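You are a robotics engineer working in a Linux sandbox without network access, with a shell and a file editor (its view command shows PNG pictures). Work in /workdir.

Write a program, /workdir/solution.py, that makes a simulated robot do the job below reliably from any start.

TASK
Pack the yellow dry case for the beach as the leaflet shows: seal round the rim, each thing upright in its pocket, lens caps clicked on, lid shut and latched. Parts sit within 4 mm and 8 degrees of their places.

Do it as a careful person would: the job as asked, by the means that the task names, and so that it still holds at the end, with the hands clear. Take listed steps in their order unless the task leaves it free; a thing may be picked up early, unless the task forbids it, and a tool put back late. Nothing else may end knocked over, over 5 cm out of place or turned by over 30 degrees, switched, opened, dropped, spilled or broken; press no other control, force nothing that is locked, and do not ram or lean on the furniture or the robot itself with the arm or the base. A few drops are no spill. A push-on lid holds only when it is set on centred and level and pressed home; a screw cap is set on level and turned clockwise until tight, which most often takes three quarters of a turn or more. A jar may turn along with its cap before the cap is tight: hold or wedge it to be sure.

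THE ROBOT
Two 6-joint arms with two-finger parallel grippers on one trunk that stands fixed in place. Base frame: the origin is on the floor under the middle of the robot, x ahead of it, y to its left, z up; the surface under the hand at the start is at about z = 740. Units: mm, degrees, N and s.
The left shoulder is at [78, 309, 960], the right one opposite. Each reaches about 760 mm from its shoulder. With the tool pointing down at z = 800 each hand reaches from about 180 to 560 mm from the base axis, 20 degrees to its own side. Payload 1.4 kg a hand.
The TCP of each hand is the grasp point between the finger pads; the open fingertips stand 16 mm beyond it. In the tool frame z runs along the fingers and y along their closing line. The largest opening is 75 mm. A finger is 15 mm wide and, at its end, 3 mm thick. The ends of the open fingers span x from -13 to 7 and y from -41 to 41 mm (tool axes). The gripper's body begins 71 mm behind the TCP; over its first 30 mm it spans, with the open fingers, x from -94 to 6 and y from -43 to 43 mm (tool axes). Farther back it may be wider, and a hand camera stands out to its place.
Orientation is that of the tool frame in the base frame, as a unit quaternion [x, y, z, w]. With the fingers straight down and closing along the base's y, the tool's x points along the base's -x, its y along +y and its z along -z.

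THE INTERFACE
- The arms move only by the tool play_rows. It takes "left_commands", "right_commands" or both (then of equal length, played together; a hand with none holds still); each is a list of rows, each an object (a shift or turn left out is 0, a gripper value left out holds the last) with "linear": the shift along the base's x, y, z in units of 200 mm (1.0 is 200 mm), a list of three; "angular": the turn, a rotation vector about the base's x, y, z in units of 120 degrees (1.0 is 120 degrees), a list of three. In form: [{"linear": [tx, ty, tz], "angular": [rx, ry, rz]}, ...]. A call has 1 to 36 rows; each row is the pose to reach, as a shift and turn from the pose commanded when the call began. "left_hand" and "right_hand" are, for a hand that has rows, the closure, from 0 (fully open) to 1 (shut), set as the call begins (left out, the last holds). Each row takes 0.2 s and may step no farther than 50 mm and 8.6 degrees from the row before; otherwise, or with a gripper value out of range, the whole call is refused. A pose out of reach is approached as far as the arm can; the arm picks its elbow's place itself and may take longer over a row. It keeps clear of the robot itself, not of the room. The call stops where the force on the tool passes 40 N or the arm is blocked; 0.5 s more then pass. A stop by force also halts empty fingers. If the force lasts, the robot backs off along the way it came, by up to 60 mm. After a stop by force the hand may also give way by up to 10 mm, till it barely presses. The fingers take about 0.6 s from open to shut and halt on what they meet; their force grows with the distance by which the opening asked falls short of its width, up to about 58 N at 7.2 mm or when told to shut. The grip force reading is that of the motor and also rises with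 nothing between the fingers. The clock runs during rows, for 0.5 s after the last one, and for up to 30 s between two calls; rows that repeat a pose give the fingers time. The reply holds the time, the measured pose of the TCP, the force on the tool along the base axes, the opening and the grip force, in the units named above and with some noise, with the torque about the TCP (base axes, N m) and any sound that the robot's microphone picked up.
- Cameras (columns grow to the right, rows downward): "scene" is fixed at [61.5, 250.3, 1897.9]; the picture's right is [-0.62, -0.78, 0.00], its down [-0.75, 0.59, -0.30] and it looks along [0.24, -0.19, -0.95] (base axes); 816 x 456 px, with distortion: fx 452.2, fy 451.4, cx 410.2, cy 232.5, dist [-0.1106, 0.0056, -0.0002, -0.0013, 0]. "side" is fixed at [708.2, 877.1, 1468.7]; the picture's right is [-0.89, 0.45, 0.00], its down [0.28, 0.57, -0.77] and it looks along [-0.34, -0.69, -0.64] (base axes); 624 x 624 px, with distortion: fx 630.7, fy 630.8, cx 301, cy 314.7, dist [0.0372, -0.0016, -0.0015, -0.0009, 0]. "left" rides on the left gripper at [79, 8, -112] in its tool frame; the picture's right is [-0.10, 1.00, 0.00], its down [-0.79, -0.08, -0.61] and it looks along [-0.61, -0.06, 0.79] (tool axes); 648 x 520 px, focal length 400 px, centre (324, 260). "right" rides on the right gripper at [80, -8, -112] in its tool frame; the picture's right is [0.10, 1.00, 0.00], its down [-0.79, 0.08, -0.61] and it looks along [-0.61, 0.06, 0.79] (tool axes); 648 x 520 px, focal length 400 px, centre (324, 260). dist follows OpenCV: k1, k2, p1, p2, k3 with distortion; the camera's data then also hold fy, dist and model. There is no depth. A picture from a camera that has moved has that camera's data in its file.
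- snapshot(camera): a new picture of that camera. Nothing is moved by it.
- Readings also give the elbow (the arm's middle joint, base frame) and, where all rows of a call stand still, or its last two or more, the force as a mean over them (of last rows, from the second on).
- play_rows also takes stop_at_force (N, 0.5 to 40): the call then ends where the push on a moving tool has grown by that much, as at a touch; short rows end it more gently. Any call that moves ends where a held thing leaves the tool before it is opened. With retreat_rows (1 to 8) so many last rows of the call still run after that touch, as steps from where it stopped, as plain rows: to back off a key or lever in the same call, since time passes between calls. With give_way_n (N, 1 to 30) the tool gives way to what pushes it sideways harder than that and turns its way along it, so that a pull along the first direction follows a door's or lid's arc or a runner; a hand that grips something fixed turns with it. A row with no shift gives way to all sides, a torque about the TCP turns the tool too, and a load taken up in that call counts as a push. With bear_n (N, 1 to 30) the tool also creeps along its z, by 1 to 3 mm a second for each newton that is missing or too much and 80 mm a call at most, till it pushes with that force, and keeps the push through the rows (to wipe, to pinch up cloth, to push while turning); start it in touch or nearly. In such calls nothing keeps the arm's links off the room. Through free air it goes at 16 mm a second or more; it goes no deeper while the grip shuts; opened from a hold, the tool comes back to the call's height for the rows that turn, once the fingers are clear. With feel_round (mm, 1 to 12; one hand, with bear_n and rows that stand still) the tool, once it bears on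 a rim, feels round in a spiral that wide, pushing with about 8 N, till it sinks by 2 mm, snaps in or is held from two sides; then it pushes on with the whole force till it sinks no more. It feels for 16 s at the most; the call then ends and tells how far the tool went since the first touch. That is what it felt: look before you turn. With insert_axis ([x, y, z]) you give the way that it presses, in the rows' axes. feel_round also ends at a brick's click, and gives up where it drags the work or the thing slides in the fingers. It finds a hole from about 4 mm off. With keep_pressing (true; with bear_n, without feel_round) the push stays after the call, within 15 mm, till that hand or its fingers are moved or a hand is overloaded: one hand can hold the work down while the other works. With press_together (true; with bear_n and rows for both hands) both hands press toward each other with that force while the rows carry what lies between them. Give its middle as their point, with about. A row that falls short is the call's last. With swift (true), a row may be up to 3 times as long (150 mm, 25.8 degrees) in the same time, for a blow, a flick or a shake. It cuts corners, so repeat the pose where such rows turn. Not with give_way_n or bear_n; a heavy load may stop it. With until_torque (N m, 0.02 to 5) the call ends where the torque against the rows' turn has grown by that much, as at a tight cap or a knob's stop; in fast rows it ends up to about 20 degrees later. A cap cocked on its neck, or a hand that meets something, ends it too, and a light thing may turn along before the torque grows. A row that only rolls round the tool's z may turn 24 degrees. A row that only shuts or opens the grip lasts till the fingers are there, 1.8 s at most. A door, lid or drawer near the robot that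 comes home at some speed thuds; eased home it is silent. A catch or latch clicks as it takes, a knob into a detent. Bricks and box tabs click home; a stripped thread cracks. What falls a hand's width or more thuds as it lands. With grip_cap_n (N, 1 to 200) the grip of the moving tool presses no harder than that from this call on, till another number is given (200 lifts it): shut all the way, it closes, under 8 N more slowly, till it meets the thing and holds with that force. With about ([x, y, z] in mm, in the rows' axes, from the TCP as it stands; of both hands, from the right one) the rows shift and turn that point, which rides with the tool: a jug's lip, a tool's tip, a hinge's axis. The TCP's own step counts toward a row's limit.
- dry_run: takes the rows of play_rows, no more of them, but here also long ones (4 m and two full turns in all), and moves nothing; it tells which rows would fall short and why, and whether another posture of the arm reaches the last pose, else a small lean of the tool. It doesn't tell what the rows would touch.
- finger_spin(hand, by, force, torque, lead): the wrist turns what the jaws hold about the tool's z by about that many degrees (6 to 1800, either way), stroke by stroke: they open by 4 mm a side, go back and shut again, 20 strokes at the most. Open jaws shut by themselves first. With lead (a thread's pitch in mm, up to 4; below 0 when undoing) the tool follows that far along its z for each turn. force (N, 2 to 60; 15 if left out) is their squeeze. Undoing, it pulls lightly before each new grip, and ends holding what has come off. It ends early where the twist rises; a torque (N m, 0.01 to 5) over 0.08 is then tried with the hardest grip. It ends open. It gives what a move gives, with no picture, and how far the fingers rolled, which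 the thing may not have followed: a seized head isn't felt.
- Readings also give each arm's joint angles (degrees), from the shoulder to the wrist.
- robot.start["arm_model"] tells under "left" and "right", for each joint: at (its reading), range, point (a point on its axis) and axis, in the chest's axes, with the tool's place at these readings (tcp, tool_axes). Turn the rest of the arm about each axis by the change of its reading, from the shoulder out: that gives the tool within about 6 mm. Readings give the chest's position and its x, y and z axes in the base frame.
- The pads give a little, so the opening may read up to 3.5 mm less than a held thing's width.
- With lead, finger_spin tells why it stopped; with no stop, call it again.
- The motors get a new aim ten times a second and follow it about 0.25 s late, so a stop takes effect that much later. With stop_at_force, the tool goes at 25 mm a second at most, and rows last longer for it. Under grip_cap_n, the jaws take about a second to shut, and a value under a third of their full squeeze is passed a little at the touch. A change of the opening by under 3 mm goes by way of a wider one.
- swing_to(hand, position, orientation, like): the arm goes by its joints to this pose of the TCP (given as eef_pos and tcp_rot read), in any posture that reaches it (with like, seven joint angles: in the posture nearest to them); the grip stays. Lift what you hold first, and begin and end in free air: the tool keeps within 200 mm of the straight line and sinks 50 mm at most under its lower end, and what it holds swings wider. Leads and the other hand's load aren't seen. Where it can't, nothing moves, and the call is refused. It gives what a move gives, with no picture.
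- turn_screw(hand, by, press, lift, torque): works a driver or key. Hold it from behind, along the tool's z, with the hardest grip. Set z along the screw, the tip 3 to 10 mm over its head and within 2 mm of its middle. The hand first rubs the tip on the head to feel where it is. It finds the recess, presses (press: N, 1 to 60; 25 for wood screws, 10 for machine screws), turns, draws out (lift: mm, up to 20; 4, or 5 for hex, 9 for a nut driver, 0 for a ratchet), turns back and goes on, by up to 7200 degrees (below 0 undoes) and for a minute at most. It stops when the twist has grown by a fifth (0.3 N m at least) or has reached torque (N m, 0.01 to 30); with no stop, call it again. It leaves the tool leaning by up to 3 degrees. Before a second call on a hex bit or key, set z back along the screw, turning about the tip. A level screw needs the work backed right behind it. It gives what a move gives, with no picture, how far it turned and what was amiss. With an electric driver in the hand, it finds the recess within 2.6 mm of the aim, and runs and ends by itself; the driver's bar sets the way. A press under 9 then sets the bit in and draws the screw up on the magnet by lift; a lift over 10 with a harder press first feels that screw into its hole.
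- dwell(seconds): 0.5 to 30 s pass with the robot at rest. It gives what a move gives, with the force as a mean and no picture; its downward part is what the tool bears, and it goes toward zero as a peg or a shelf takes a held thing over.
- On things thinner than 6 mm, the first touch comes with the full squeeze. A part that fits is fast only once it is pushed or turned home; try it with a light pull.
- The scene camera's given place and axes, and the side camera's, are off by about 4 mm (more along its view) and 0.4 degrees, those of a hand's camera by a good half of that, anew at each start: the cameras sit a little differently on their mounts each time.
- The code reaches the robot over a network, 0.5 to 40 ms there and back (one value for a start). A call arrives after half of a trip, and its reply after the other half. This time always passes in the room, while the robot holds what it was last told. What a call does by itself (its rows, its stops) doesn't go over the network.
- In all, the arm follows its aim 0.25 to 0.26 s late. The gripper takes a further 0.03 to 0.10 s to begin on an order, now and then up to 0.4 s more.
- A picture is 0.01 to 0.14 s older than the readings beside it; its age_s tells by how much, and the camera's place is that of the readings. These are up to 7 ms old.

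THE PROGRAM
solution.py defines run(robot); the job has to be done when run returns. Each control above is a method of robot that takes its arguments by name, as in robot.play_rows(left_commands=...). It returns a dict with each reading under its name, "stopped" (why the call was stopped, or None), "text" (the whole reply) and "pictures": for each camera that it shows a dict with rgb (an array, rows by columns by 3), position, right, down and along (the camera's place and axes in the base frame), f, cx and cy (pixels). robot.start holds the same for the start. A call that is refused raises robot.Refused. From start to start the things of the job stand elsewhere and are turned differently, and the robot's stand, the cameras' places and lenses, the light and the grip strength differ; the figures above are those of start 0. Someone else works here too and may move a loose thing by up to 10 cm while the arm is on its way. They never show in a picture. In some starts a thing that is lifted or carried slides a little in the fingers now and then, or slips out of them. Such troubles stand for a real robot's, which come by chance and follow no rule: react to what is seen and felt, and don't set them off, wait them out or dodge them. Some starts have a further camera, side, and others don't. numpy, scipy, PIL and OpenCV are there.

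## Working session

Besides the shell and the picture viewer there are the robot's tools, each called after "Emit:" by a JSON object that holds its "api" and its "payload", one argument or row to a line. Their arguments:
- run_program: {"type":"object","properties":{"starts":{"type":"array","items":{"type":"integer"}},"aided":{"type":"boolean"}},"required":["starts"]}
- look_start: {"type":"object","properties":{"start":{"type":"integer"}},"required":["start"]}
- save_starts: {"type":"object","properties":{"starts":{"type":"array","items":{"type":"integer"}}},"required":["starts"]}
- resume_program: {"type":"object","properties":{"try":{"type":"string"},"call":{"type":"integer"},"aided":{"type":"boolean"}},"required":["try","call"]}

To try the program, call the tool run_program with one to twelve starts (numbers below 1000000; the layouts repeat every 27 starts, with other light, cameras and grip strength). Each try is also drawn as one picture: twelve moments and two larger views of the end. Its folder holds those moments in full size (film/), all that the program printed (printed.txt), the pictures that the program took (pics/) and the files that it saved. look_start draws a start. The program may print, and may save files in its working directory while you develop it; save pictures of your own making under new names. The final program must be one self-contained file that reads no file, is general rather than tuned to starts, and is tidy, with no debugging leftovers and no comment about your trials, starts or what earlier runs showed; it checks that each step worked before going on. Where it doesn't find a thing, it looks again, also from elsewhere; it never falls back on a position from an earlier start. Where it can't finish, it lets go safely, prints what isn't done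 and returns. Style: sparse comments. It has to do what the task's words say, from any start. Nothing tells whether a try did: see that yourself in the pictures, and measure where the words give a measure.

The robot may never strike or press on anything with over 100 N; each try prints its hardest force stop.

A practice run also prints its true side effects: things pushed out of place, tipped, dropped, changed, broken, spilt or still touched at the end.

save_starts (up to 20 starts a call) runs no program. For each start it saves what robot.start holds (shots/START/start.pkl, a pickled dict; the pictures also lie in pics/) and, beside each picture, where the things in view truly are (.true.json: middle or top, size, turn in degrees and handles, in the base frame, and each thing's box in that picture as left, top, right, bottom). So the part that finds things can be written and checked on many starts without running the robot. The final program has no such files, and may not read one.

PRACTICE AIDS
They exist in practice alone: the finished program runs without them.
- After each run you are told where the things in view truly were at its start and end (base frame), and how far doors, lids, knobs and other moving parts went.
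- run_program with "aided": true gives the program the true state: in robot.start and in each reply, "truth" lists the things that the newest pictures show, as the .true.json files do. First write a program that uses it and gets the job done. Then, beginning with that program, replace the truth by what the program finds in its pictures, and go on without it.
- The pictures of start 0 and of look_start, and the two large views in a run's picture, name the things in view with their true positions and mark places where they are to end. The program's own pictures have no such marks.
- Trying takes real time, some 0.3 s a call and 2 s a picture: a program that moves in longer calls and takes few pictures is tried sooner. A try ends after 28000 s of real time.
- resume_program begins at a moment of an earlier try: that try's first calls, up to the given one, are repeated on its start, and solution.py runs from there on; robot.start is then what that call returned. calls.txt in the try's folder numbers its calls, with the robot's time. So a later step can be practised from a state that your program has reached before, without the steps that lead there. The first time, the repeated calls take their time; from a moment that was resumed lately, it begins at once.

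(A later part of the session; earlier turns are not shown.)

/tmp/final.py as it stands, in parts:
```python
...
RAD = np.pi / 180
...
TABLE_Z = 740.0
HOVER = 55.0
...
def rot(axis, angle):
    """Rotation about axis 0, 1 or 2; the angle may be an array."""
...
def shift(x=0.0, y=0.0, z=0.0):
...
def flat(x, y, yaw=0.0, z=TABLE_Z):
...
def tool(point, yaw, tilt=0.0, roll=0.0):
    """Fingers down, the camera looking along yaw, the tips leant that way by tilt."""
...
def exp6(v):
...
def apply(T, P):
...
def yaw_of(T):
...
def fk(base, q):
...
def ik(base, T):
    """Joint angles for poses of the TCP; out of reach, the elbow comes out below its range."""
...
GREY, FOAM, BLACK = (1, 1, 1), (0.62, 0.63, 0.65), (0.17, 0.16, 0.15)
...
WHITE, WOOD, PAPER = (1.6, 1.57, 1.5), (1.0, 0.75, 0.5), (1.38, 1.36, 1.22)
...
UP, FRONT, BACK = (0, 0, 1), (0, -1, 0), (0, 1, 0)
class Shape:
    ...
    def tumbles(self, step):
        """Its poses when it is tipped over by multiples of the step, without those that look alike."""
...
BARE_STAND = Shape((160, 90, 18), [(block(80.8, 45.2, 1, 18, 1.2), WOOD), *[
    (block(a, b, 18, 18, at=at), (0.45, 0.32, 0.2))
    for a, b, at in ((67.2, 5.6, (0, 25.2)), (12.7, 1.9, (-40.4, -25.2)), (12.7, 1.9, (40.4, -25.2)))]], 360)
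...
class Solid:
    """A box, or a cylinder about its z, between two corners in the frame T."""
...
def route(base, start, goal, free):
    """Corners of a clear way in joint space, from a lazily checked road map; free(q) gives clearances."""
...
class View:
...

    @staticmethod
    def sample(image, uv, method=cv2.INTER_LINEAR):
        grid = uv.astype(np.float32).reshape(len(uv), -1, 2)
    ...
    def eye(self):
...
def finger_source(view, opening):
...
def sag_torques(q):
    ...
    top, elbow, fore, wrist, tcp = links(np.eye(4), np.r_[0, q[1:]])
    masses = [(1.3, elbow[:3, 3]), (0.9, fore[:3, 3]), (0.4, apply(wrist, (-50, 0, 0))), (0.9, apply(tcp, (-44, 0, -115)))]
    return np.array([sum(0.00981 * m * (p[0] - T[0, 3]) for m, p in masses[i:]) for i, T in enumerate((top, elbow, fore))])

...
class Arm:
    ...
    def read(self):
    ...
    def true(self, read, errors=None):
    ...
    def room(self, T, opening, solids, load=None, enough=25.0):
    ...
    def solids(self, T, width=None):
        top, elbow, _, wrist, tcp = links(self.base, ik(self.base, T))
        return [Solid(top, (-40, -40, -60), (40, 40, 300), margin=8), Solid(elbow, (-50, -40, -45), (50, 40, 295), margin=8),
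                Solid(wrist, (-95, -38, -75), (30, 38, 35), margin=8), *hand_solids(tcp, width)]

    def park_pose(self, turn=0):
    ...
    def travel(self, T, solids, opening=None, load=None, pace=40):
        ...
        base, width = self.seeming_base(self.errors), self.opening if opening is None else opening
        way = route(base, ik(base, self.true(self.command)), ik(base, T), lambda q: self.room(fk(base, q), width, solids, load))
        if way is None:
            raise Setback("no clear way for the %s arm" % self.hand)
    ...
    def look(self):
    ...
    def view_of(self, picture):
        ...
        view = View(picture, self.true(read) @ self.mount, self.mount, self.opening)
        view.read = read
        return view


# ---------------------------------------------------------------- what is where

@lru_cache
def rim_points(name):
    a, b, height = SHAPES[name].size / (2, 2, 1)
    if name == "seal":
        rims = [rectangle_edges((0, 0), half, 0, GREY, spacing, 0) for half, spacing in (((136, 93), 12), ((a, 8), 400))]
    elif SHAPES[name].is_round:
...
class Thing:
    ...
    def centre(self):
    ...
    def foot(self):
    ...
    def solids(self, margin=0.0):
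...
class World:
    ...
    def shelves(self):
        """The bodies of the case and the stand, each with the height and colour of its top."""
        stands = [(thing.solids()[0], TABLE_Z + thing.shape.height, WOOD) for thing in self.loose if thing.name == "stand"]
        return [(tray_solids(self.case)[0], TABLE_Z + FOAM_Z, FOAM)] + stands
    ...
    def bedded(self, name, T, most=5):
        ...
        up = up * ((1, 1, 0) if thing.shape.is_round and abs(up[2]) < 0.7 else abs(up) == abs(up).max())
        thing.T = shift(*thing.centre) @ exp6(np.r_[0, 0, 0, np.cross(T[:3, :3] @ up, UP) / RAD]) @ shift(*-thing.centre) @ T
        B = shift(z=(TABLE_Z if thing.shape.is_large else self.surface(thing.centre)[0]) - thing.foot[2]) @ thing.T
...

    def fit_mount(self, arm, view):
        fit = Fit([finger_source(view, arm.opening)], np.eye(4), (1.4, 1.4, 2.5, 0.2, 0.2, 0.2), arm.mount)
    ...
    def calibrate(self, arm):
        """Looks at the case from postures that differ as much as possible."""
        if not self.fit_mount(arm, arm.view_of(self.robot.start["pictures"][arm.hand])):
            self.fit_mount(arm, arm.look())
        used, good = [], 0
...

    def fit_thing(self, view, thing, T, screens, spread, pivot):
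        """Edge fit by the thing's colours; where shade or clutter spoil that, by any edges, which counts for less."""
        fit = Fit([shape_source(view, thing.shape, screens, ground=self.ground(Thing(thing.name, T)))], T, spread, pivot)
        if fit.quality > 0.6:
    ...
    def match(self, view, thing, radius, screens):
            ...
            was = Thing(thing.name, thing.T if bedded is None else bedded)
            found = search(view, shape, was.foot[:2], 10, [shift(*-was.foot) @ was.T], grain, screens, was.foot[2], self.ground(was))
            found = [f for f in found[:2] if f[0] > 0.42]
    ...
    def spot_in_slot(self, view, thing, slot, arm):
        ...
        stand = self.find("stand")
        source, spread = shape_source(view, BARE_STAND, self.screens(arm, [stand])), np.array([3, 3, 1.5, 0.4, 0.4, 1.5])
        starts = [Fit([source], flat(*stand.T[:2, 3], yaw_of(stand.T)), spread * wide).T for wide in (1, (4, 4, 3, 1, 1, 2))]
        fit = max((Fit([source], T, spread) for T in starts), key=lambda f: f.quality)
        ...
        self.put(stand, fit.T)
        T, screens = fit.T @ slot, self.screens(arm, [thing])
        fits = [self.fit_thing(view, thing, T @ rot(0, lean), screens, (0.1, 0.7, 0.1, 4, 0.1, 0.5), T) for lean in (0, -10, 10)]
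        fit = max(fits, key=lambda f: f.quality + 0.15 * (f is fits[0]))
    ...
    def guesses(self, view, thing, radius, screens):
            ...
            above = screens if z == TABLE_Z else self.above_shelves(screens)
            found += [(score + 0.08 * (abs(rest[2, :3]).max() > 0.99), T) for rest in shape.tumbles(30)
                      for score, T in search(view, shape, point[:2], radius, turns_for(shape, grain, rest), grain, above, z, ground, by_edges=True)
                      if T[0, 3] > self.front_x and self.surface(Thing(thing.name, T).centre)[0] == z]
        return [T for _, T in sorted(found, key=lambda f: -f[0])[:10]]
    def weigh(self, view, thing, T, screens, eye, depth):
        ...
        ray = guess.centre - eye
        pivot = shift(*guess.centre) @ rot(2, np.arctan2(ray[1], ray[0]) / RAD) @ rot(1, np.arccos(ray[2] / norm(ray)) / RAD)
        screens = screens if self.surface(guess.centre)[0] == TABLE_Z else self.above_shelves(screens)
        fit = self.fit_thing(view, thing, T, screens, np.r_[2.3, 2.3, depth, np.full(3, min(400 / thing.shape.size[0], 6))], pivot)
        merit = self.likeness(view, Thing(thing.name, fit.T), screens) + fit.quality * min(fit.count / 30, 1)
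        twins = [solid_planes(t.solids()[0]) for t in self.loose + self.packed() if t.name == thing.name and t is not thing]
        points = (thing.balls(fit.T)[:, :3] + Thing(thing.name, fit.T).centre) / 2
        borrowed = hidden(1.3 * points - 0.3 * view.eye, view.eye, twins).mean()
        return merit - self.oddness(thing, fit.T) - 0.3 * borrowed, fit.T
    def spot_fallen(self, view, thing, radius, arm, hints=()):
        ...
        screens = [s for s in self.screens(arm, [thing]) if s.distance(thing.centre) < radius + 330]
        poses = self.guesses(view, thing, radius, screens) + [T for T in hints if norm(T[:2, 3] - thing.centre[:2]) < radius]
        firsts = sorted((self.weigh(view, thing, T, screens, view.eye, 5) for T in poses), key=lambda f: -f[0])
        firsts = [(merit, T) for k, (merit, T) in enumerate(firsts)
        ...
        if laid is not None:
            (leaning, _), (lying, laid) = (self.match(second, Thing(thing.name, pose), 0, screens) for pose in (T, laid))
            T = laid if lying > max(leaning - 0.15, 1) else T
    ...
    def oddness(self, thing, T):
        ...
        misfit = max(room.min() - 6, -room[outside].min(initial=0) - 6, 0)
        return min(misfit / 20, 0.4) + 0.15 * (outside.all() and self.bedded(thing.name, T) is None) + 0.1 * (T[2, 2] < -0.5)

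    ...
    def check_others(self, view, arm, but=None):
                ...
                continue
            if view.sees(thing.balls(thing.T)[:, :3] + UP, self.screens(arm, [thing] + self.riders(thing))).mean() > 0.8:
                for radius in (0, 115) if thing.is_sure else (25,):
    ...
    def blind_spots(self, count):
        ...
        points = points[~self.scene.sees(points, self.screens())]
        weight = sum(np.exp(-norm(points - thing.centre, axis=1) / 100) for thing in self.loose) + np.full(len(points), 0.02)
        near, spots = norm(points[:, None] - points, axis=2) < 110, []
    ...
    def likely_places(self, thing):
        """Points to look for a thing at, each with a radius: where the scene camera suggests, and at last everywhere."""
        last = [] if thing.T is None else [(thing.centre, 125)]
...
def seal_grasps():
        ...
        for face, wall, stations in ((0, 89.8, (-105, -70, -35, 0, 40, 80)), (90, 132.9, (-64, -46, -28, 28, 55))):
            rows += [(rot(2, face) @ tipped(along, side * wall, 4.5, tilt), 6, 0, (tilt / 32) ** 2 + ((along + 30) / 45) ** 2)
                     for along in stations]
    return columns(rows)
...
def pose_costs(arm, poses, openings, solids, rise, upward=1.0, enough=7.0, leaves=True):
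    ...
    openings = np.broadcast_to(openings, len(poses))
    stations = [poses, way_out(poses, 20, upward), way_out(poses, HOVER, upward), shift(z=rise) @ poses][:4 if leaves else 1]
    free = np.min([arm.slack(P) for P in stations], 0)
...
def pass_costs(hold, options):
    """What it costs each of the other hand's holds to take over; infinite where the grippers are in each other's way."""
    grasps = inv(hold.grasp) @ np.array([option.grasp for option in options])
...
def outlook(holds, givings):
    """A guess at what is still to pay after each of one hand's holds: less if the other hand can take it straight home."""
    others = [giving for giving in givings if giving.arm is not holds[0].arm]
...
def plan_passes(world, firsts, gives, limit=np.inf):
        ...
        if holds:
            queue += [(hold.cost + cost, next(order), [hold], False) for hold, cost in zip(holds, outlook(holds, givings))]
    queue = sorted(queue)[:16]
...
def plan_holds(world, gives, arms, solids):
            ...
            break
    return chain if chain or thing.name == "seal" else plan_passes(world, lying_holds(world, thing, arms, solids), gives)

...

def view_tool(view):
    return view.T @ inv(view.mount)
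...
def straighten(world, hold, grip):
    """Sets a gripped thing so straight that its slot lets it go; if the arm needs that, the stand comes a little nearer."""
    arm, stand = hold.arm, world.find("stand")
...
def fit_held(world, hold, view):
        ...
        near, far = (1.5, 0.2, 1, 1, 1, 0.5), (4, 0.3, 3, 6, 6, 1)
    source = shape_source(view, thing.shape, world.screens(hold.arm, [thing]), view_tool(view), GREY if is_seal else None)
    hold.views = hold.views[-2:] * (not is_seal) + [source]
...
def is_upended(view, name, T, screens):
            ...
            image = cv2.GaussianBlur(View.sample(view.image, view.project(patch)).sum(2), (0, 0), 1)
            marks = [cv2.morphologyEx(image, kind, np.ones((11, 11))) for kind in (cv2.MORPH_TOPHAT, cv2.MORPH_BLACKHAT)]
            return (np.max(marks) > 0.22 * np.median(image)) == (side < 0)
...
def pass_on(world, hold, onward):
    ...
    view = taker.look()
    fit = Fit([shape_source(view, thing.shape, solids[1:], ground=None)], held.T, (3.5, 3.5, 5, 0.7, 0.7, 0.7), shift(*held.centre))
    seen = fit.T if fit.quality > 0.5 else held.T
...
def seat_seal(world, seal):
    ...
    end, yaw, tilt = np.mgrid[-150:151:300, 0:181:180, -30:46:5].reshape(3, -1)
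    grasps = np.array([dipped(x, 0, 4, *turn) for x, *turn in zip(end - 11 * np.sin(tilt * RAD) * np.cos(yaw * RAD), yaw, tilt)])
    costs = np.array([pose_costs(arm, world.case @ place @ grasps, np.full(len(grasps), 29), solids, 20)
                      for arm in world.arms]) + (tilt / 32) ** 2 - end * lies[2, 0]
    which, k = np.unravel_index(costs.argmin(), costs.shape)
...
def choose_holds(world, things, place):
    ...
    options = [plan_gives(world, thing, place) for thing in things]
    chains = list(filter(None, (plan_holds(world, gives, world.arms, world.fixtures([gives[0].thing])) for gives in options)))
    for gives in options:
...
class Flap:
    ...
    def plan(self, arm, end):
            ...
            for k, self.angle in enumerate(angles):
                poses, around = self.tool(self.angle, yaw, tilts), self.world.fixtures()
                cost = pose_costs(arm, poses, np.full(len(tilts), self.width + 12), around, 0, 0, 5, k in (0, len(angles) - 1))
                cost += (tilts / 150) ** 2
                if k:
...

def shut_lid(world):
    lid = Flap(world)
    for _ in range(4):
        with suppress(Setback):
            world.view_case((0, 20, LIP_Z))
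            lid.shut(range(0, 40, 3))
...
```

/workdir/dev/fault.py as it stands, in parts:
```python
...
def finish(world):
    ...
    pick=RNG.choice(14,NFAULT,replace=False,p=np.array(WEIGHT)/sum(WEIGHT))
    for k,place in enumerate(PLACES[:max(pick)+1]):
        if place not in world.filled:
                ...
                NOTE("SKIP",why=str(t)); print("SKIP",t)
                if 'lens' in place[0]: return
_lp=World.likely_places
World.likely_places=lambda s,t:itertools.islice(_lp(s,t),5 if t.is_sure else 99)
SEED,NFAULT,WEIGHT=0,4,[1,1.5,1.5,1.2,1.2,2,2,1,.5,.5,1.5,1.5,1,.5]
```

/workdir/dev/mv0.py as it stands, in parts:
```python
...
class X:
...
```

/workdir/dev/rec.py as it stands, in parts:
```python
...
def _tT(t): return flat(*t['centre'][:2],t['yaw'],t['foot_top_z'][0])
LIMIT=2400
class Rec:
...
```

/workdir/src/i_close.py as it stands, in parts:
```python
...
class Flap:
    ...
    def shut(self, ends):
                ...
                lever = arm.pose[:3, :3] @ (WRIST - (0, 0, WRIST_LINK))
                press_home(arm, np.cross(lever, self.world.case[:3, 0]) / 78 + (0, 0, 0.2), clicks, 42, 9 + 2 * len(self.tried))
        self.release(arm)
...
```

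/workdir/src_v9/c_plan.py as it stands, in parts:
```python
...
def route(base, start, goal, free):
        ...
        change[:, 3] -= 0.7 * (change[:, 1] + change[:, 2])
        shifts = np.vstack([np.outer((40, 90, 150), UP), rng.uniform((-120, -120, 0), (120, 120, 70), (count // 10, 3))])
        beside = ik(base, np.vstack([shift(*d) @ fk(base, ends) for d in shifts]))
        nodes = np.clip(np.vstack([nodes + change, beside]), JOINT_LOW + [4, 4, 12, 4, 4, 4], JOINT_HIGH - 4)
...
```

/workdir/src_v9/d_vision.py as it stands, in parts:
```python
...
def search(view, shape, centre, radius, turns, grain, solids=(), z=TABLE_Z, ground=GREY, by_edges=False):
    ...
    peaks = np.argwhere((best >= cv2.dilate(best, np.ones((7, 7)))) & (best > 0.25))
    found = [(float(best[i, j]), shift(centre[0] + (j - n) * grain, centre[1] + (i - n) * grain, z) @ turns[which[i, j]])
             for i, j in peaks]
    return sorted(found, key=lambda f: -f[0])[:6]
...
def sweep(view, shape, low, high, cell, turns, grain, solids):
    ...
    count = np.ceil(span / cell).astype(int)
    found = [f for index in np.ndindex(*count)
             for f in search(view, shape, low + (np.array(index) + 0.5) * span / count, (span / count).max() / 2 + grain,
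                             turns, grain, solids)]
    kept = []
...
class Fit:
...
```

```bash
cd /workdir && cat > /tmp/e.py <<'E'
from ed import *
sub('''        shifts = np.vstack([np.outer((40, 90, 150), UP), rng.uniform((-120, -120, 0), (120, 120, 70), (count // 10, 3))])
''','''        shifts = [*np.outer((40, 90, 150), UP), *rng.uniform((-120, -120, 0), (120, 120, 70), (count // 10, 3))]
''')
sub('''    found = [(float(best[i, j]), shift(centre[0] + (j - n) * grain, centre[1] + (i - n) * grain, z) @ turns[which[i, j]])
             for i, j in peaks]''','''    corner = shift(*np.subtract(centre, n * grain), z)
    found = [(float(best[i, j]), corner @ shift(j * grain, i * grain) @ turns[which[i, j]]) for i, j in peaks]''')
sub('''    found = [f for index in np.ndindex(*count)
             for f in search(view, shape, low + (np.array(index) + 0.5) * span / count, (span / count).max() / 2 + grain,
                             turns, grain, solids)]''','''    size = span / count
    found = [f for index in np.ndindex(*count)
             for f in search(view, shape, low + size * index + size / 2, size.max() / 2 + grain, turns, grain, solids)]''')
sub('''    masses = [(1.3, elbow[:3, 3]), (0.9, fore[:3, 3]), (0.4, apply(wrist, (-50, 0, 0))), (0.9, apply(tcp, (-44, 0, -115)))]
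    return np.array([sum(0.00981 * m * (p[0] - T[0, 3]) for m, p in masses[i:]) for i, T in enumerate((top, elbow, fore))])''',
'''    masses = [(1.3, elbow), (0.9, fore), (0.4, wrist @ shift(-50)), (0.9, tcp @ shift(-44, 0, -115))]
    return np.array([sum(0.00981 * mass * (T - joint)[0, 3] for mass, T in masses[k:])
                     for k, joint in enumerate((top, elbow, fore))])''')
sub('''        return [Solid(top, (-40, -40, -60), (40, 40, 300), margin=8), Solid(elbow, (-50, -40, -45), (50, 40, 295), margin=8),
''','''        return [Solid(top, (-40, -40, -60), (40, 40, 300), margin=8),
                Solid(elbow, (-50, -40, -45), (50, 40, 295), margin=8),
''')
sub('''        way = route(base, ik(base, self.true(self.command)), ik(base, T), lambda q: self.room(fk(base, q), width, solids, load))''',
'''        way = route(base, ik(base, self.true(self.command)), ik(base, T),
                    lambda q: self.room(fk(base, q), width, solids, load))''')
sub('''        rims = [rectangle_edges((0, 0), half, 0, GREY, spacing, 0) for half, spacing in (((136, 93), 12), ((a, 8), 400))]''',
'''        rims = [rectangle_edges((0, 0), (136, 93), 0, GREY, 12, 0), rectangle_edges((0, 0), (a, 8), 0, GREY, 400, 0)]''')
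sub('''        stands = [(thing.solids()[0], TABLE_Z + thing.shape.height, WOOD) for thing in self.loose if thing.name == "stand"]''',
'''        stands = [(t.solids()[0], TABLE_Z + t.shape.height, WOOD) for t in self.loose if t.name == "stand"]''')
sub('''        thing.T = shift(*thing.centre) @ exp6(np.r_[0, 0, 0, np.cross(T[:3, :3] @ up, UP) / RAD]) @ shift(*-thing.centre) @ T''',
'''        thing.T = exp6(np.r_[thing.centre, np.cross(T[:3, :3] @ up, UP) / RAD]) @ shift(*-thing.centre) @ T''')
sub('''        fit = Fit([shape_source(view, thing.shape, screens, ground=self.ground(Thing(thing.name, T)))], T, spread, pivot)''',
'''        ground = self.ground(Thing(thing.name, T))
        fit = Fit([shape_source(view, thing.shape, screens, ground=ground)], T, spread, pivot)''')
sub('''            found = search(view, shape, was.foot[:2], 10, [shift(*-was.foot) @ was.T], grain, screens, was.foot[2], self.ground(was))''',
'''            foot, ground = was.foot, self.ground(was)
            found = search(view, shape, foot[:2], 10, [shift(*-foot) @ was.T], grain, screens, foot[2], ground)''')
sub('''        source, spread = shape_source(view, BARE_STAND, self.screens(arm, [stand])), np.array([3, 3, 1.5, 0.4, 0.4, 1.5])
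        starts = [Fit([source], flat(*stand.T[:2, 3], yaw_of(stand.T)), spread * wide).T for wide in (1, (4, 4, 3, 1, 1, 2))]''',
'''        source = shape_source(view, BARE_STAND, self.screens(arm, [stand]))
        level, spread = flat(*stand.T[:2, 3], yaw_of(stand.T)), np.array([3, 3, 1.5, 0.4, 0.4, 1.5])
        starts = [Fit([source], level, spread * wide).T for wide in (1, (4, 4, 3, 1, 1, 2))]''')
sub('''        T, screens = fit.T @ slot, self.screens(arm, [thing])
        fits = [self.fit_thing(view, thing, T @ rot(0, lean), screens, (0.1, 0.7, 0.1, 4, 0.1, 0.5), T) for lean in (0, -10, 10)]''',
'''        T, screens, play = fit.T @ slot, self.screens(arm, [thing]), (0.1, 0.7, 0.1, 4, 0.1, 0.5)
        fits = [self.fit_thing(view, thing, T @ rot(0, lean), screens, play, T) for lean in (0, -10, 10)]''')
sub('''            found += [(score + 0.08 * (abs(rest[2, :3]).max() > 0.99), T) for rest in shape.tumbles(30)
                      for score, T in search(view, shape, point[:2], radius, turns_for(shape, grain, rest), grain, above, z, ground, by_edges=True)
                      if T[0, 3] > self.front_x and self.surface(Thing(thing.name, T).centre)[0] == z]''',
'''            for rest in shape.tumbles(30):
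                turns, lies_flat = turns_for(shape, grain, rest), abs(rest[2, :3]).max() > 0.99
                for score, T in search(view, shape, point[:2], radius, turns, grain, above, z, ground, by_edges=True):
                    if T[0, 3] > self.front_x and self.surface(Thing(thing.name, T).centre)[0] == z:
                        found.append((score + 0.08 * lies_flat, T))''')
sub('''        pivot = shift(*guess.centre) @ rot(2, np.arctan2(ray[1], ray[0]) / RAD) @ rot(1, np.arccos(ray[2] / norm(ray)) / RAD)
''','''        heading, slant = np.arctan2(ray[1], ray[0]) / RAD, np.arccos(ray[2] / norm(ray)) / RAD
        pivot = shift(*guess.centre) @ rot(2, heading) @ rot(1, slant)
        spread = np.r_[2.3, 2.3, depth, np.full(3, min(400 / thing.shape.size[0], 6))]
''')
sub('''screens, np.r_[2.3, 2.3, depth, np.full(3, min(400 / thing.shape.size[0], 6))], pivot)''','''screens, spread, pivot)''')
sub('''        twins = [solid_planes(t.solids()[0]) for t in self.loose + self.packed() if t.name == thing.name and t is not thing]''',
'''        twins = [t.solids()[0] for t in self.loose + self.packed() if t.name == thing.name and t is not thing]''')
sub('''view.eye, twins).mean()''','''view.eye, map(solid_planes, twins)).mean()''')
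sub('''        poses = self.guesses(view, thing, radius, screens) + [T for T in hints if norm(T[:2, 3] - thing.centre[:2]) < radius]''',
'''        poses = self.guesses(view, thing, radius, screens)
        poses += [T for T in hints if norm(T[:2, 3] - thing.centre[:2]) < radius]''')
sub('''            (leaning, _), (lying, laid) = (self.match(second, Thing(thing.name, pose), 0, screens) for pose in (T, laid))''',
'''            leaning, _ = self.match(second, Thing(thing.name, T), 0, screens)
            lying, laid = self.match(second, Thing(thing.name, laid), 0, screens)''')
sub('''        return min(misfit / 20, 0.4) + 0.15 * (outside.all() and self.bedded(thing.name, T) is None) + 0.1 * (T[2, 2] < -0.5)''',
'''        leans = outside.all() and self.bedded(thing.name, T) is None
        return min(misfit / 20, 0.4) + 0.15 * leans + 0.1 * (T[2, 2] < -0.5)''')
sub('''            if view.sees(thing.balls(thing.T)[:, :3] + UP, self.screens(arm, [thing] + self.riders(thing))).mean() > 0.8:''',
'''            screens = self.screens(arm, [thing] + self.riders(thing))
            if view.sees(thing.balls(thing.T)[:, :3] + UP, screens).mean() > 0.8:''')
sub('''        weight = sum(np.exp(-norm(points - thing.centre, axis=1) / 100) for thing in self.loose) + np.full(len(points), 0.02)''',
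'''        weight = np.full(len(points), 0.02) + sum(np.exp(-norm(points - t.centre, axis=1) / 100) for t in self.loose)''')
sub('''"""Points to look for a thing at, each with a radius: where the scene camera suggests, and at last everywhere."""''',
'''"""Points to look for a thing at, each with a radius: where the scene camera suggests, then everywhere."""''')
sub('''            rows += [(rot(2, face) @ tipped(along, side * wall, 4.5, tilt), 6, 0, (tilt / 32) ** 2 + ((along + 30) / 45) ** 2)
                     for along in stations]''','''            for along in stations:
                cost = (tilt / 32) ** 2 + ((along + 30) / 45) ** 2
                rows.append((rot(2, face) @ tipped(along, side * wall, 4.5, tilt), 6, 0, cost))''')
sub('''    stations = [poses, way_out(poses, 20, upward), way_out(poses, HOVER, upward), shift(z=rise) @ poses][:4 if leaves else 1]''',
'''    stations = [poses] + [way_out(poses, 20, upward), way_out(poses, HOVER, upward), shift(z=rise) @ poses] * leaves''')
sub('''"""What it costs each of the other hand's holds to take over; infinite where the grippers are in each other's way."""''',
'''"""What it costs each of the other hand's holds to take over; infinite where the grippers would meet."""''')
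sub('''"""A guess at what is still to pay after each of one hand's holds: less if the other hand can take it straight home."""''',
'''"""A guess at the cost still to come after each of one hand's holds; less if the other can take it home."""''')
sub('''            queue += [(hold.cost + cost, next(order), [hold], False) for hold, cost in zip(holds, outlook(holds, givings))]''',
'''            for hold, cost in zip(holds, outlook(holds, givings)):
                queue.append((hold.cost + cost, next(order), [hold], False))''')
sub('''    return chain if chain or thing.name == "seal" else plan_passes(world, lying_holds(world, thing, arms, solids), gives)''',
'''    if chain or thing.name == "seal":
        return chain
    return plan_passes(world, lying_holds(world, thing, arms, solids), gives)''')
sub('''"""Sets a gripped thing so straight that its slot lets it go; if the arm needs that, the stand comes a little nearer."""''',
'''"""Sets a gripped thing so straight that its slot lets it go, drawing the stand a little nearer if need be."""''')
sub('''    source = shape_source(view, thing.shape, world.screens(hold.arm, [thing]), view_tool(view), GREY if is_seal else None)''',
'''    screens = world.screens(hold.arm, [thing])
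    source = shape_source(view, thing.shape, screens, view.T @ inv(view.mount), GREY if is_seal else None)''')
redef('def view_tool','')
sub('''            marks = [cv2.morphologyEx(image, kind, np.ones((11, 11))) for kind in (cv2.MORPH_TOPHAT, cv2.MORPH_BLACKHAT)]''',
'''            marks = [cv2.morphologyEx(image, op, np.ones((11, 11))) for op in (cv2.MORPH_TOPHAT, cv2.MORPH_BLACKHAT)]''')
sub('''    fit = Fit([shape_source(view, thing.shape, solids[1:], ground=None)], held.T, (3.5, 3.5, 5, 0.7, 0.7, 0.7), shift(*held.centre))''',
'''    source = shape_source(view, thing.shape, solids[1:], ground=None)
    fit = Fit([source], held.T, (3.5, 3.5, 5, 0.7, 0.7, 0.7), shift(*held.centre))''')
sub('''    grasps = np.array([dipped(x, 0, 4, *turn) for x, *turn in zip(end - 11 * np.sin(tilt * RAD) * np.cos(yaw * RAD), yaw, tilt)])''',
'''    grasps = np.array([shift(x) @ rot(2, turn) @ tipped(0, 0, 4, lean) for x, turn, lean in zip(end, yaw, tilt)])''')
sub('''    chains = list(filter(None, (plan_holds(world, gives, world.arms, world.fixtures([gives[0].thing])) for gives in options)))''',
'''    chains = [plan_holds(world, gives, world.arms, world.fixtures([gives[0].thing])) for gives in options]
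    chains = [chain for chain in chains if chain]''')
sub('''                poses, around = self.tool(self.angle, yaw, tilts), self.world.fixtures()
                cost = pose_costs(arm, poses, np.full(len(tilts), self.width + 12), around, 0, 0, 5, k in (0, len(angles) - 1))
''','''                poses, is_end = self.tool(self.angle, yaw, tilts), k in (0, len(angles) - 1)
                cost = pose_costs(arm, poses, self.width + 12, self.world.fixtures(), 0, 0, 5.0, is_end)
''')
sub('''                press_home(arm, np.cross(lever, self.world.case[:3, 0]) / 78 + (0, 0, 0.2), clicks, 42, 9 + 2 * len(self.tried))''',
'''                step = np.cross(lever, self.world.case[:3, 0]) / 78 + (0, 0, 0.2)
                press_home(arm, step, clicks, 42, 9 + 2 * len(self.tried))''')
sub('''    costs = np.array([pose_costs(arm, world.case @ place @ grasps, np.full(len(grasps), 29), solids, 20)
                      for arm in world.arms]) + (tilt / 32) ** 2 - end * lies[2, 0]''',
'''    costs = np.array([pose_costs(arm, world.case @ place @ grasps, 29, solids, 20) for arm in world.arms])
    costs += (tilt / 32) ** 2 - end * lies[2, 0]''')
E
python3 - < /tmp/e.py; python3 - /tmp/fin.py < final.py; sed -n 260,500p src/d_vision.py
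```

```text
unused {'run', '__init__', '_'}
undefined set()
explore {'self'}
fit_mount {'self'}
2775 lines; over 120: 0
        out, along = side * np.eye(3)[axis], np.eye(3)[1 - axis]
        span = max(half[1 - axis] - corner, 0)
        rows += [[*(np.r_[at, z] + out * half[axis] + along * t), *along, *out, *change]
                 for t in np.linspace(-span, span, int(2 * span / spacing) + 1)]
    return np.array(rows)


def circle_edges(at, r, z, change, spacing=3.0):
    return np.array([[at[0] + r * np.cos(a), at[1] + r * np.sin(a), z, -np.sin(a), np.cos(a), 0,
                      np.cos(a), np.sin(a), 0, *change] for a in np.arange(0, 2 * np.pi, spacing / r)])


def pocket_edges(name, x, y, z, change):
    shape = SHAPES[name]
    half = shape.size[:2] / 2 + (0.87, 0.57 if name == "card" else 0.87)
    if shape.is_round:
        return circle_edges((x, y), half[0], z, change)
    return rectangle_edges((x, y), half, z, change, *((1.2, 0.9) if name == "card" else ()))


def facing(eye, E):
    """How far outside of each edge the eye is, against its height above it."""
    return ((eye - E[:, :3]) * E[:, 6:9]).sum(1) / (eye[2] - E[:, 2])


def case_edges(eye, filled):
    """Edge samples of the open case as seen from a point in its frame."""
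    def crossing(E, z):
        return E[:, :2] + (eye - E[:, :3])[:, :2] * ((z - E[:, 2:3]) / (eye[2] - E[:, 2:3]))

    def over_lip(E):
        return (abs(crossing(E, LIP_Z)) < np.subtract(LIP, 2)).all(1)

    def plain(E):
        return (E[:, 7] < 0.5) & (abs(abs(E[:, 0]) - LATCH_X) > 32)

    rows, sealed = [], PLACES[0] in filled
    for place in POCKETS:
        if place not in filled:
            name, x, y, floor = place
            E = pocket_edges(name, x, y, FOAM_Z, np.subtract(FOAM, POCKET_DARK) * [1.1, 0.95, 0.85])
            rows.append(E[over_lip(E)])
            E = pocket_edges(name, x, y, floor + 0.5, np.subtract(POCKET_DARK, POCKET_FLOOR))[::2]
            off = (crossing(E, FOAM_Z) - (x, y)) / np.maximum(SHAPES[name].size[:2] / 2 - 2, 1e-3)
            rows.append(E[over_lip(E) & (norm(off, 2 if SHAPES[name].is_round else np.inf, axis=1) < 1)])
    E = rectangle_edges((0, 0), LIP, LIP_Z, np.subtract(YELLOW, FOAM), 5, 10)
    rows.append(E[facing(eye, E) > 0.03])
    E = rectangle_edges((0, 0), LIP, FOAM_Z, np.subtract(YELLOW, FOAM), 5, 10)
    rows.append(E[(facing(eye, E) < -0.2) & over_lip(E)])
    E = rectangle_edges((0, 0), BODY, 7.1, np.subtract(FOAM, YELLOW), 7, 16)
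    rows.append(E[(facing(eye, E) > 0.1) & plain(E) & ((abs(E[:, 1]) > 45) | (not sealed))])
    if sealed:
        E = rectangle_edges((0, 0), np.subtract(LIP_OUTER, 0.3), LIP_Z, np.subtract(TEAL, YELLOW), 5, 12)
        rows.append(E[facing(eye, E) < -0.05])
    else:
        E = rectangle_edges((0, 0), BODY, LEDGE_Z - 1.2, np.subtract(GREY, YELLOW), 7, 16)
        rows.append(E[(facing(eye, E) < -0.03) & (facing(eye, E) > -0.45) & plain(E)])
    return np.vstack(rows)


def shut_case_edges(eye):
    """The same for the shut case, whose clear lid pales what lies under it."""
    pale = np.subtract(GREY, YELLOW)
    E = rectangle_edges((0, 0), (135, 92), 57, 0.3 * pale, 5, 12)
    rows = [E[facing(eye, E) < 0]]
    for z, side in ((56, -1), (48, 1)):
        E = rectangle_edges((0, -103), (22, 7.6), z, pale, 1.2, 2.5)
        rows.append(E[(side * facing(eye, E) > 0) & (E[:, 7] < 0.5)])
    for z, side in ((48, -1), (LEDGE_Z, 1)):
        E = rectangle_edges((0, 0), (136, 93), z, side * np.subtract(YELLOW, TEAL), 5, 12)
        rows.append(E[(facing(eye, E) > 0.25) & (abs(E[:, 0]) > 95) & (abs(E[:, 1]) > 25)])
    for name, x, y, z in PLACES:
        if "cap" in name:
            rows += [circle_edges((x, y), SHAPES[name].size[0] / 2 - inset, z + 13, np.full(3, change), 8)
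                     for inset, change in ((4.9, -0.3), (7.3, 0.3))]
    return np.vstack(rows)


class Sight:
    """Edge samples as one view shows them, and how they move with the pose's free terms."""

    def __init__(self, view, edges, T, pivot, basis):
        self.view = view
        P = apply(T, edges[:, :3])
        self.uv = view.project(P)
        tangent, outward = (view.project(P + 0.1 * edges[:, k:k + 3] @ T[:3, :3].T) - self.uv for k in (3, 6))
        self.tangent = tangent / (norm(tangent, axis=1)[:, None] + 1e-12)
        self.normal = self.tangent[:, ::-1] * [1, -1]
        self.normal *= np.where((self.normal * outward).sum(1) < 0, -1, 1)[:, None]
        change = edges[:, 9:] @ TONES.T
        self.is_any = ~change.any(1)
        self.contrast = np.where(self.is_any, 0.15, norm(change, axis=1))
        self.change = (change / self.contrast[:, None]).astype(np.float32)
        self.flow = np.stack([view.project(apply(pivot @ exp6(b * 1e-3) @ inv(pivot), P)) - self.uv
                              for b in basis], -1) * 1e3
        self.rate = (self.flow * self.normal[..., None]).sum(1)

    def strength(self, slopes, pick=slice(None)):
        """The part of the slopes of colour that goes the expected way."""
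        either = np.sqrt(np.einsum("...i,...i", slopes, slopes))
        return np.where(self.is_any[pick, None], either, (slopes @ self.change[pick, :, None])[..., 0])

    def support(self, trials, blur):
        """How well the picture's slopes agree with the edges, for each trial step."""
        pick = slice(None, None, len(self.uv) // 110 + 1)
        uv = self.uv[pick, None] + (self.flow[pick] @ trials.T).transpose(0, 2, 1)
        gx, gy = (View.sample(g, uv, cv2.INTER_NEAREST) for g in self.view.slope(blur))
        nx, ny = self.normal[pick].T[..., None, None].astype(np.float32)
        across, along = self.strength(gx * nx + gy * ny, pick), self.strength(gx * ny - gy * nx, pick)
        faint = np.where(self.is_any[pick, None], 0.005, 0.02)
        return (across * abs(across) / (across ** 2 + along ** 2 + faint)).clip(-0.2).sum(0)

    def measure(self, reach):
        """Offset of the likeliest edge along each normal, and its weight."""
        k = np.arange(-reach - 1.5, reach + 1.51, 0.5)
        line = self.uv[:, None] + k[:, None] * self.normal[:, None]
        profile = sum(View.sample(self.view.tones, line + a * self.tangent[:, None], cv2.INTER_CUBIC)
                      for a in (-1.2, 0, 1.2)) / 3
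        slope = self.strength(profile[:, 4:] - profile[:, :-4])
        before, at, after, k = slope[:, :-2], slope[:, 1:-1], slope[:, 2:], k[3:-3]
        peak = np.maximum(at, 0) * (at > before) * (at >= after)
        best = np.arange(len(peak)), (np.sqrt(peak) * np.exp(-0.5 * (k / reach) ** 2)).argmax(1)
        fine = np.clip((before - after)[best] / ((before - 2 * at + after)[best] - 1e-6), -1, 1) / 4
        return k[best[1]] + fine, np.clip(peak[best] / (0.05 + 0.18 * self.contrast) - 0.15, 0, 1)


class Fit:
    """Fits a pose to edges in one or more views.

    Each source is (view, frame, edges); the model stands at frame @ T, and edges(view, frame @ T)
    gives its visible samples. T may shift and turn in the pivot's frame with the given spreads.
    """

    def __init__(self, sources, T, spread, pivot=None):
        self.sources, self.start, self.pivot = sources, T, T if pivot is None else pivot
        self.basis = np.diag(np.array(spread, float))
        self.T, self.quality, self.count, self.step, self.information = T, 0.0, 0, np.zeros(6), np.eye(6)
        sights = self.sights(self.step)
        if sum(len(s.uv) for s in sights) < 12:
            return
        results = [self.polish(step) for step in self.explore(sights)]
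        _, self.quality, self.count, self.step, self.information = max(results, key=lambda r: r[0])
        self.T = self.pose(self.step)

    def pose(self, step):
        return self.pivot @ exp6(step @ self.basis) @ inv(self.pivot) @ self.start

    @property
    def covariance(self):
        return self.basis @ inv(self.information) @ self.basis

    def sights(self, step):
        T = self.pose(step)
        pivot = T @ inv(self.start) @ self.pivot
        seen = [(view, edges(view, frame @ T), frame) for view, frame, edges in self.sources]
        return [Sight(view, E, frame @ T, frame @ pivot, self.basis) for view, E, frame in seen if len(E)]

    def explore(self, sights):
        """Random search from coarse to fine; gives up to three different promising steps."""
        rng = np.random.default_rng(0)
        rate = np.vstack([s.rate for s in sights])
        metric = rate.T @ rate / len(rate)
        reach = np.sqrt(np.trace(metric))
        trials = np.vstack([np.zeros(6), rng.normal(size=(4000 if reach > 8 else 1200, 6)) * 1.15])
        for blur in (6.0, 4.0, 2.5, 2.5, 1.5, 1.5):
            if blur > max(reach / 2.5, 1.5):
                continue
            score = sum(s.support(trials, blur) for s in sights) - 0.25 * (trials ** 2).sum(1)
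            elite = []
            for step in trials[np.argsort(-score)[:150]]:
                if len(elite) < 8 and all((step - e) @ metric @ (step - e) > blur ** 2 for e in elite):
                    elite.append(step)
            scatter = np.linalg.cholesky(inv(metric / (0.45 * blur) ** 2 + 2 * np.eye(6)))
            trials = np.vstack([elite, np.repeat(elite, 150, 0) + rng.normal(size=(150 * len(elite), 6)) @ scatter.T])
        return elite[:3]

    def polish(self, step):
        result = (-np.inf, 0.0, 0, step, np.eye(6))
        for reach in (6, 4, 3):
            sights = self.sights(step)
            if not sights:
                break
            rate = np.vstack([s.rate for s in sights])
            offset, weight = np.hstack([s.measure(reach) for s in sights])
            move = np.zeros(6)
            for scale in (0.6, 0.45, 0.3, 0.3):
                w = 0.7 * weight / (1 + ((offset - rate @ move) / (scale * reach)) ** 2) ** 2
                information = rate.T @ (rate * w[:, None]) + np.eye(6)
                move = np.linalg.solve(information, rate.T @ (w * offset) - step)
            step = step + move
            agree = weight * np.exp(-0.5 * (offset - rate @ move) ** 2)
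            result = (agree.sum() - 0.3 * len(agree) - 0.4 * step @ step, agree.sum() / max(len(agree), 20),
                      len(agree), step, information)
        return result


def shape_source(view, shape, solids=(), frame=None, ground=GREY):
    """With no ground given, any change of colour counts as an edge."""
    def edges(view, T):
        E = outline(view, shape, T, ground or GREY)
        if ground is None or shape.is_pale:
            E[:, 9:] = 0
        return E[view.sees(apply(T, E[:, :3]), solids)]
    return view, np.eye(4) if frame is None else frame, edges


def case_source(view, filled=(), solids=(), is_shut=False):
    def edges(view, T):
        eye = apply(inv(T), view.eye)
        E = shut_case_edges(eye) if is_shut else case_edges(eye, filled)
        return E[view.sees(apply(T, E[:, :3]), solids)]
    return view, np.eye(4), edges


def case_fits(view, solids):
    """Edge fits for the likeliest places of the open case on the table; its pockets tell which way round it is."""
    found = sweep(view, CASE, (250, -350), (720, 550), 240, turns_for(CASE, 7), 7, solids)
    return [Fit([case_source(view, solids=solids)], T @ rot(2, turn), (7, 7, 0, 0, 0, 3))
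            for score, T in found[:3] if score > 0.45 for turn in (0, 180)]


def leaflet_pose(view, solids):
    found = sweep(view, LEAFLET, (480, -520), (900, 520), 180, rot(2, np.arange(-112, -66, 4)), 9, solids)
    if not found or found[0][0] < 0.5:
        return None
    return Fit([shape_source(view, LEAFLET, solids)], found[0][1], (8, 8, 0, 0, 0, 2)).T


def finger_source(view, opening):
    border = np.array([(-44.7, 1.8, -28.4), (-12.7, -0.1, 7.8), (-2.7, 0.2, 17.3),
                       (5.6, 2.8, 15.4), (5.9, 7.5, -11.8), (6, 17.9, -37)]) + (0, opening / 2, 0)
    rows = []
    for side, (k, count) in itertools.product((-1, 1), ((0, 16), (1, 9), (3, 14), (4, 20))):
        a, b = border[k:k + 2] * (1, side, 1)
        rows += [[*(a + (b - a) * t), *(b - a) / norm(b - a), 0, side * np.sign(k - 2), 0, 0.6, 0.6, 0.6]
                 for t in np.linspace(0.1, 0.9, count)]
    return view, view.T @ inv(view.mount), lambda *_: np.array(rows)
```

```bash
cd /workdir && cat > /tmp/e.py <<'E'
from ed import *
sub('''    def explore(self, sights):''','''    @staticmethod
    def explore(sights):''')
redef('    def fit_mount','')
sub('''        if not self.fit_mount(arm, arm.view_of(self.robot.start["pictures"][arm.hand])):
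            self.fit_mount(arm, arm.look())''','''        if not arm.fit_mount(arm.view_of(self.robot.start["pictures"][arm.hand])):
            arm.fit_mount(arm.look())''')
sub('''        view.read = read
        return view
''','''        view.read = read
        return view

    def fit_mount(self, view):
        """Finds how the camera sits on the hand by where it shows the fingers."""
        fit = Fit([finger_source(view, self.opening)], np.eye(4), (1.4, 1.4, 2.5, 0.2, 0.2, 0.2), self.mount)
        if fit.quality > 0.5:
            self.mount = inv(fit.T) @ self.mount
        return fit.quality > 0.5
''')
E
python3 - < /tmp/e.py; python3 - /tmp/fin.py < final.py
python3 - <<'E'
s=open('/workdir/dev/fault.py').read()
s=s.replace("PLACES[:max(pick)+1]","PLACES").replace("""                if 'lens' in place[0]: return
""","""                return
    shut_lid(world)
    for side in (-1, 1): shut_latch(world, side)
    print("done")
""").replace("SEED,NFAULT,WEIGHT=0,4,[1,1.5,1.5,1.2,1.2,2,2,1,.5,.5,1.5,1.5,1,.5]","SEED,NFAULT,WEIGHT=1,2,[1,1.5,1.5,1.2,1.2,2,4,1,.5,.5,1.5,1.5,1,.5]")
open('/workdir/dev/fault.py','w').write(s)
E
cat src/*.py dev/rec.py dev/fault.py > solution.py; sed -i 's/^LIMIT=2400/LIMIT=3300/' solution.py
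```

```text
unused {'__init__', 'run', '_'}
undefined set()
2777 lines; over 120: 0
```

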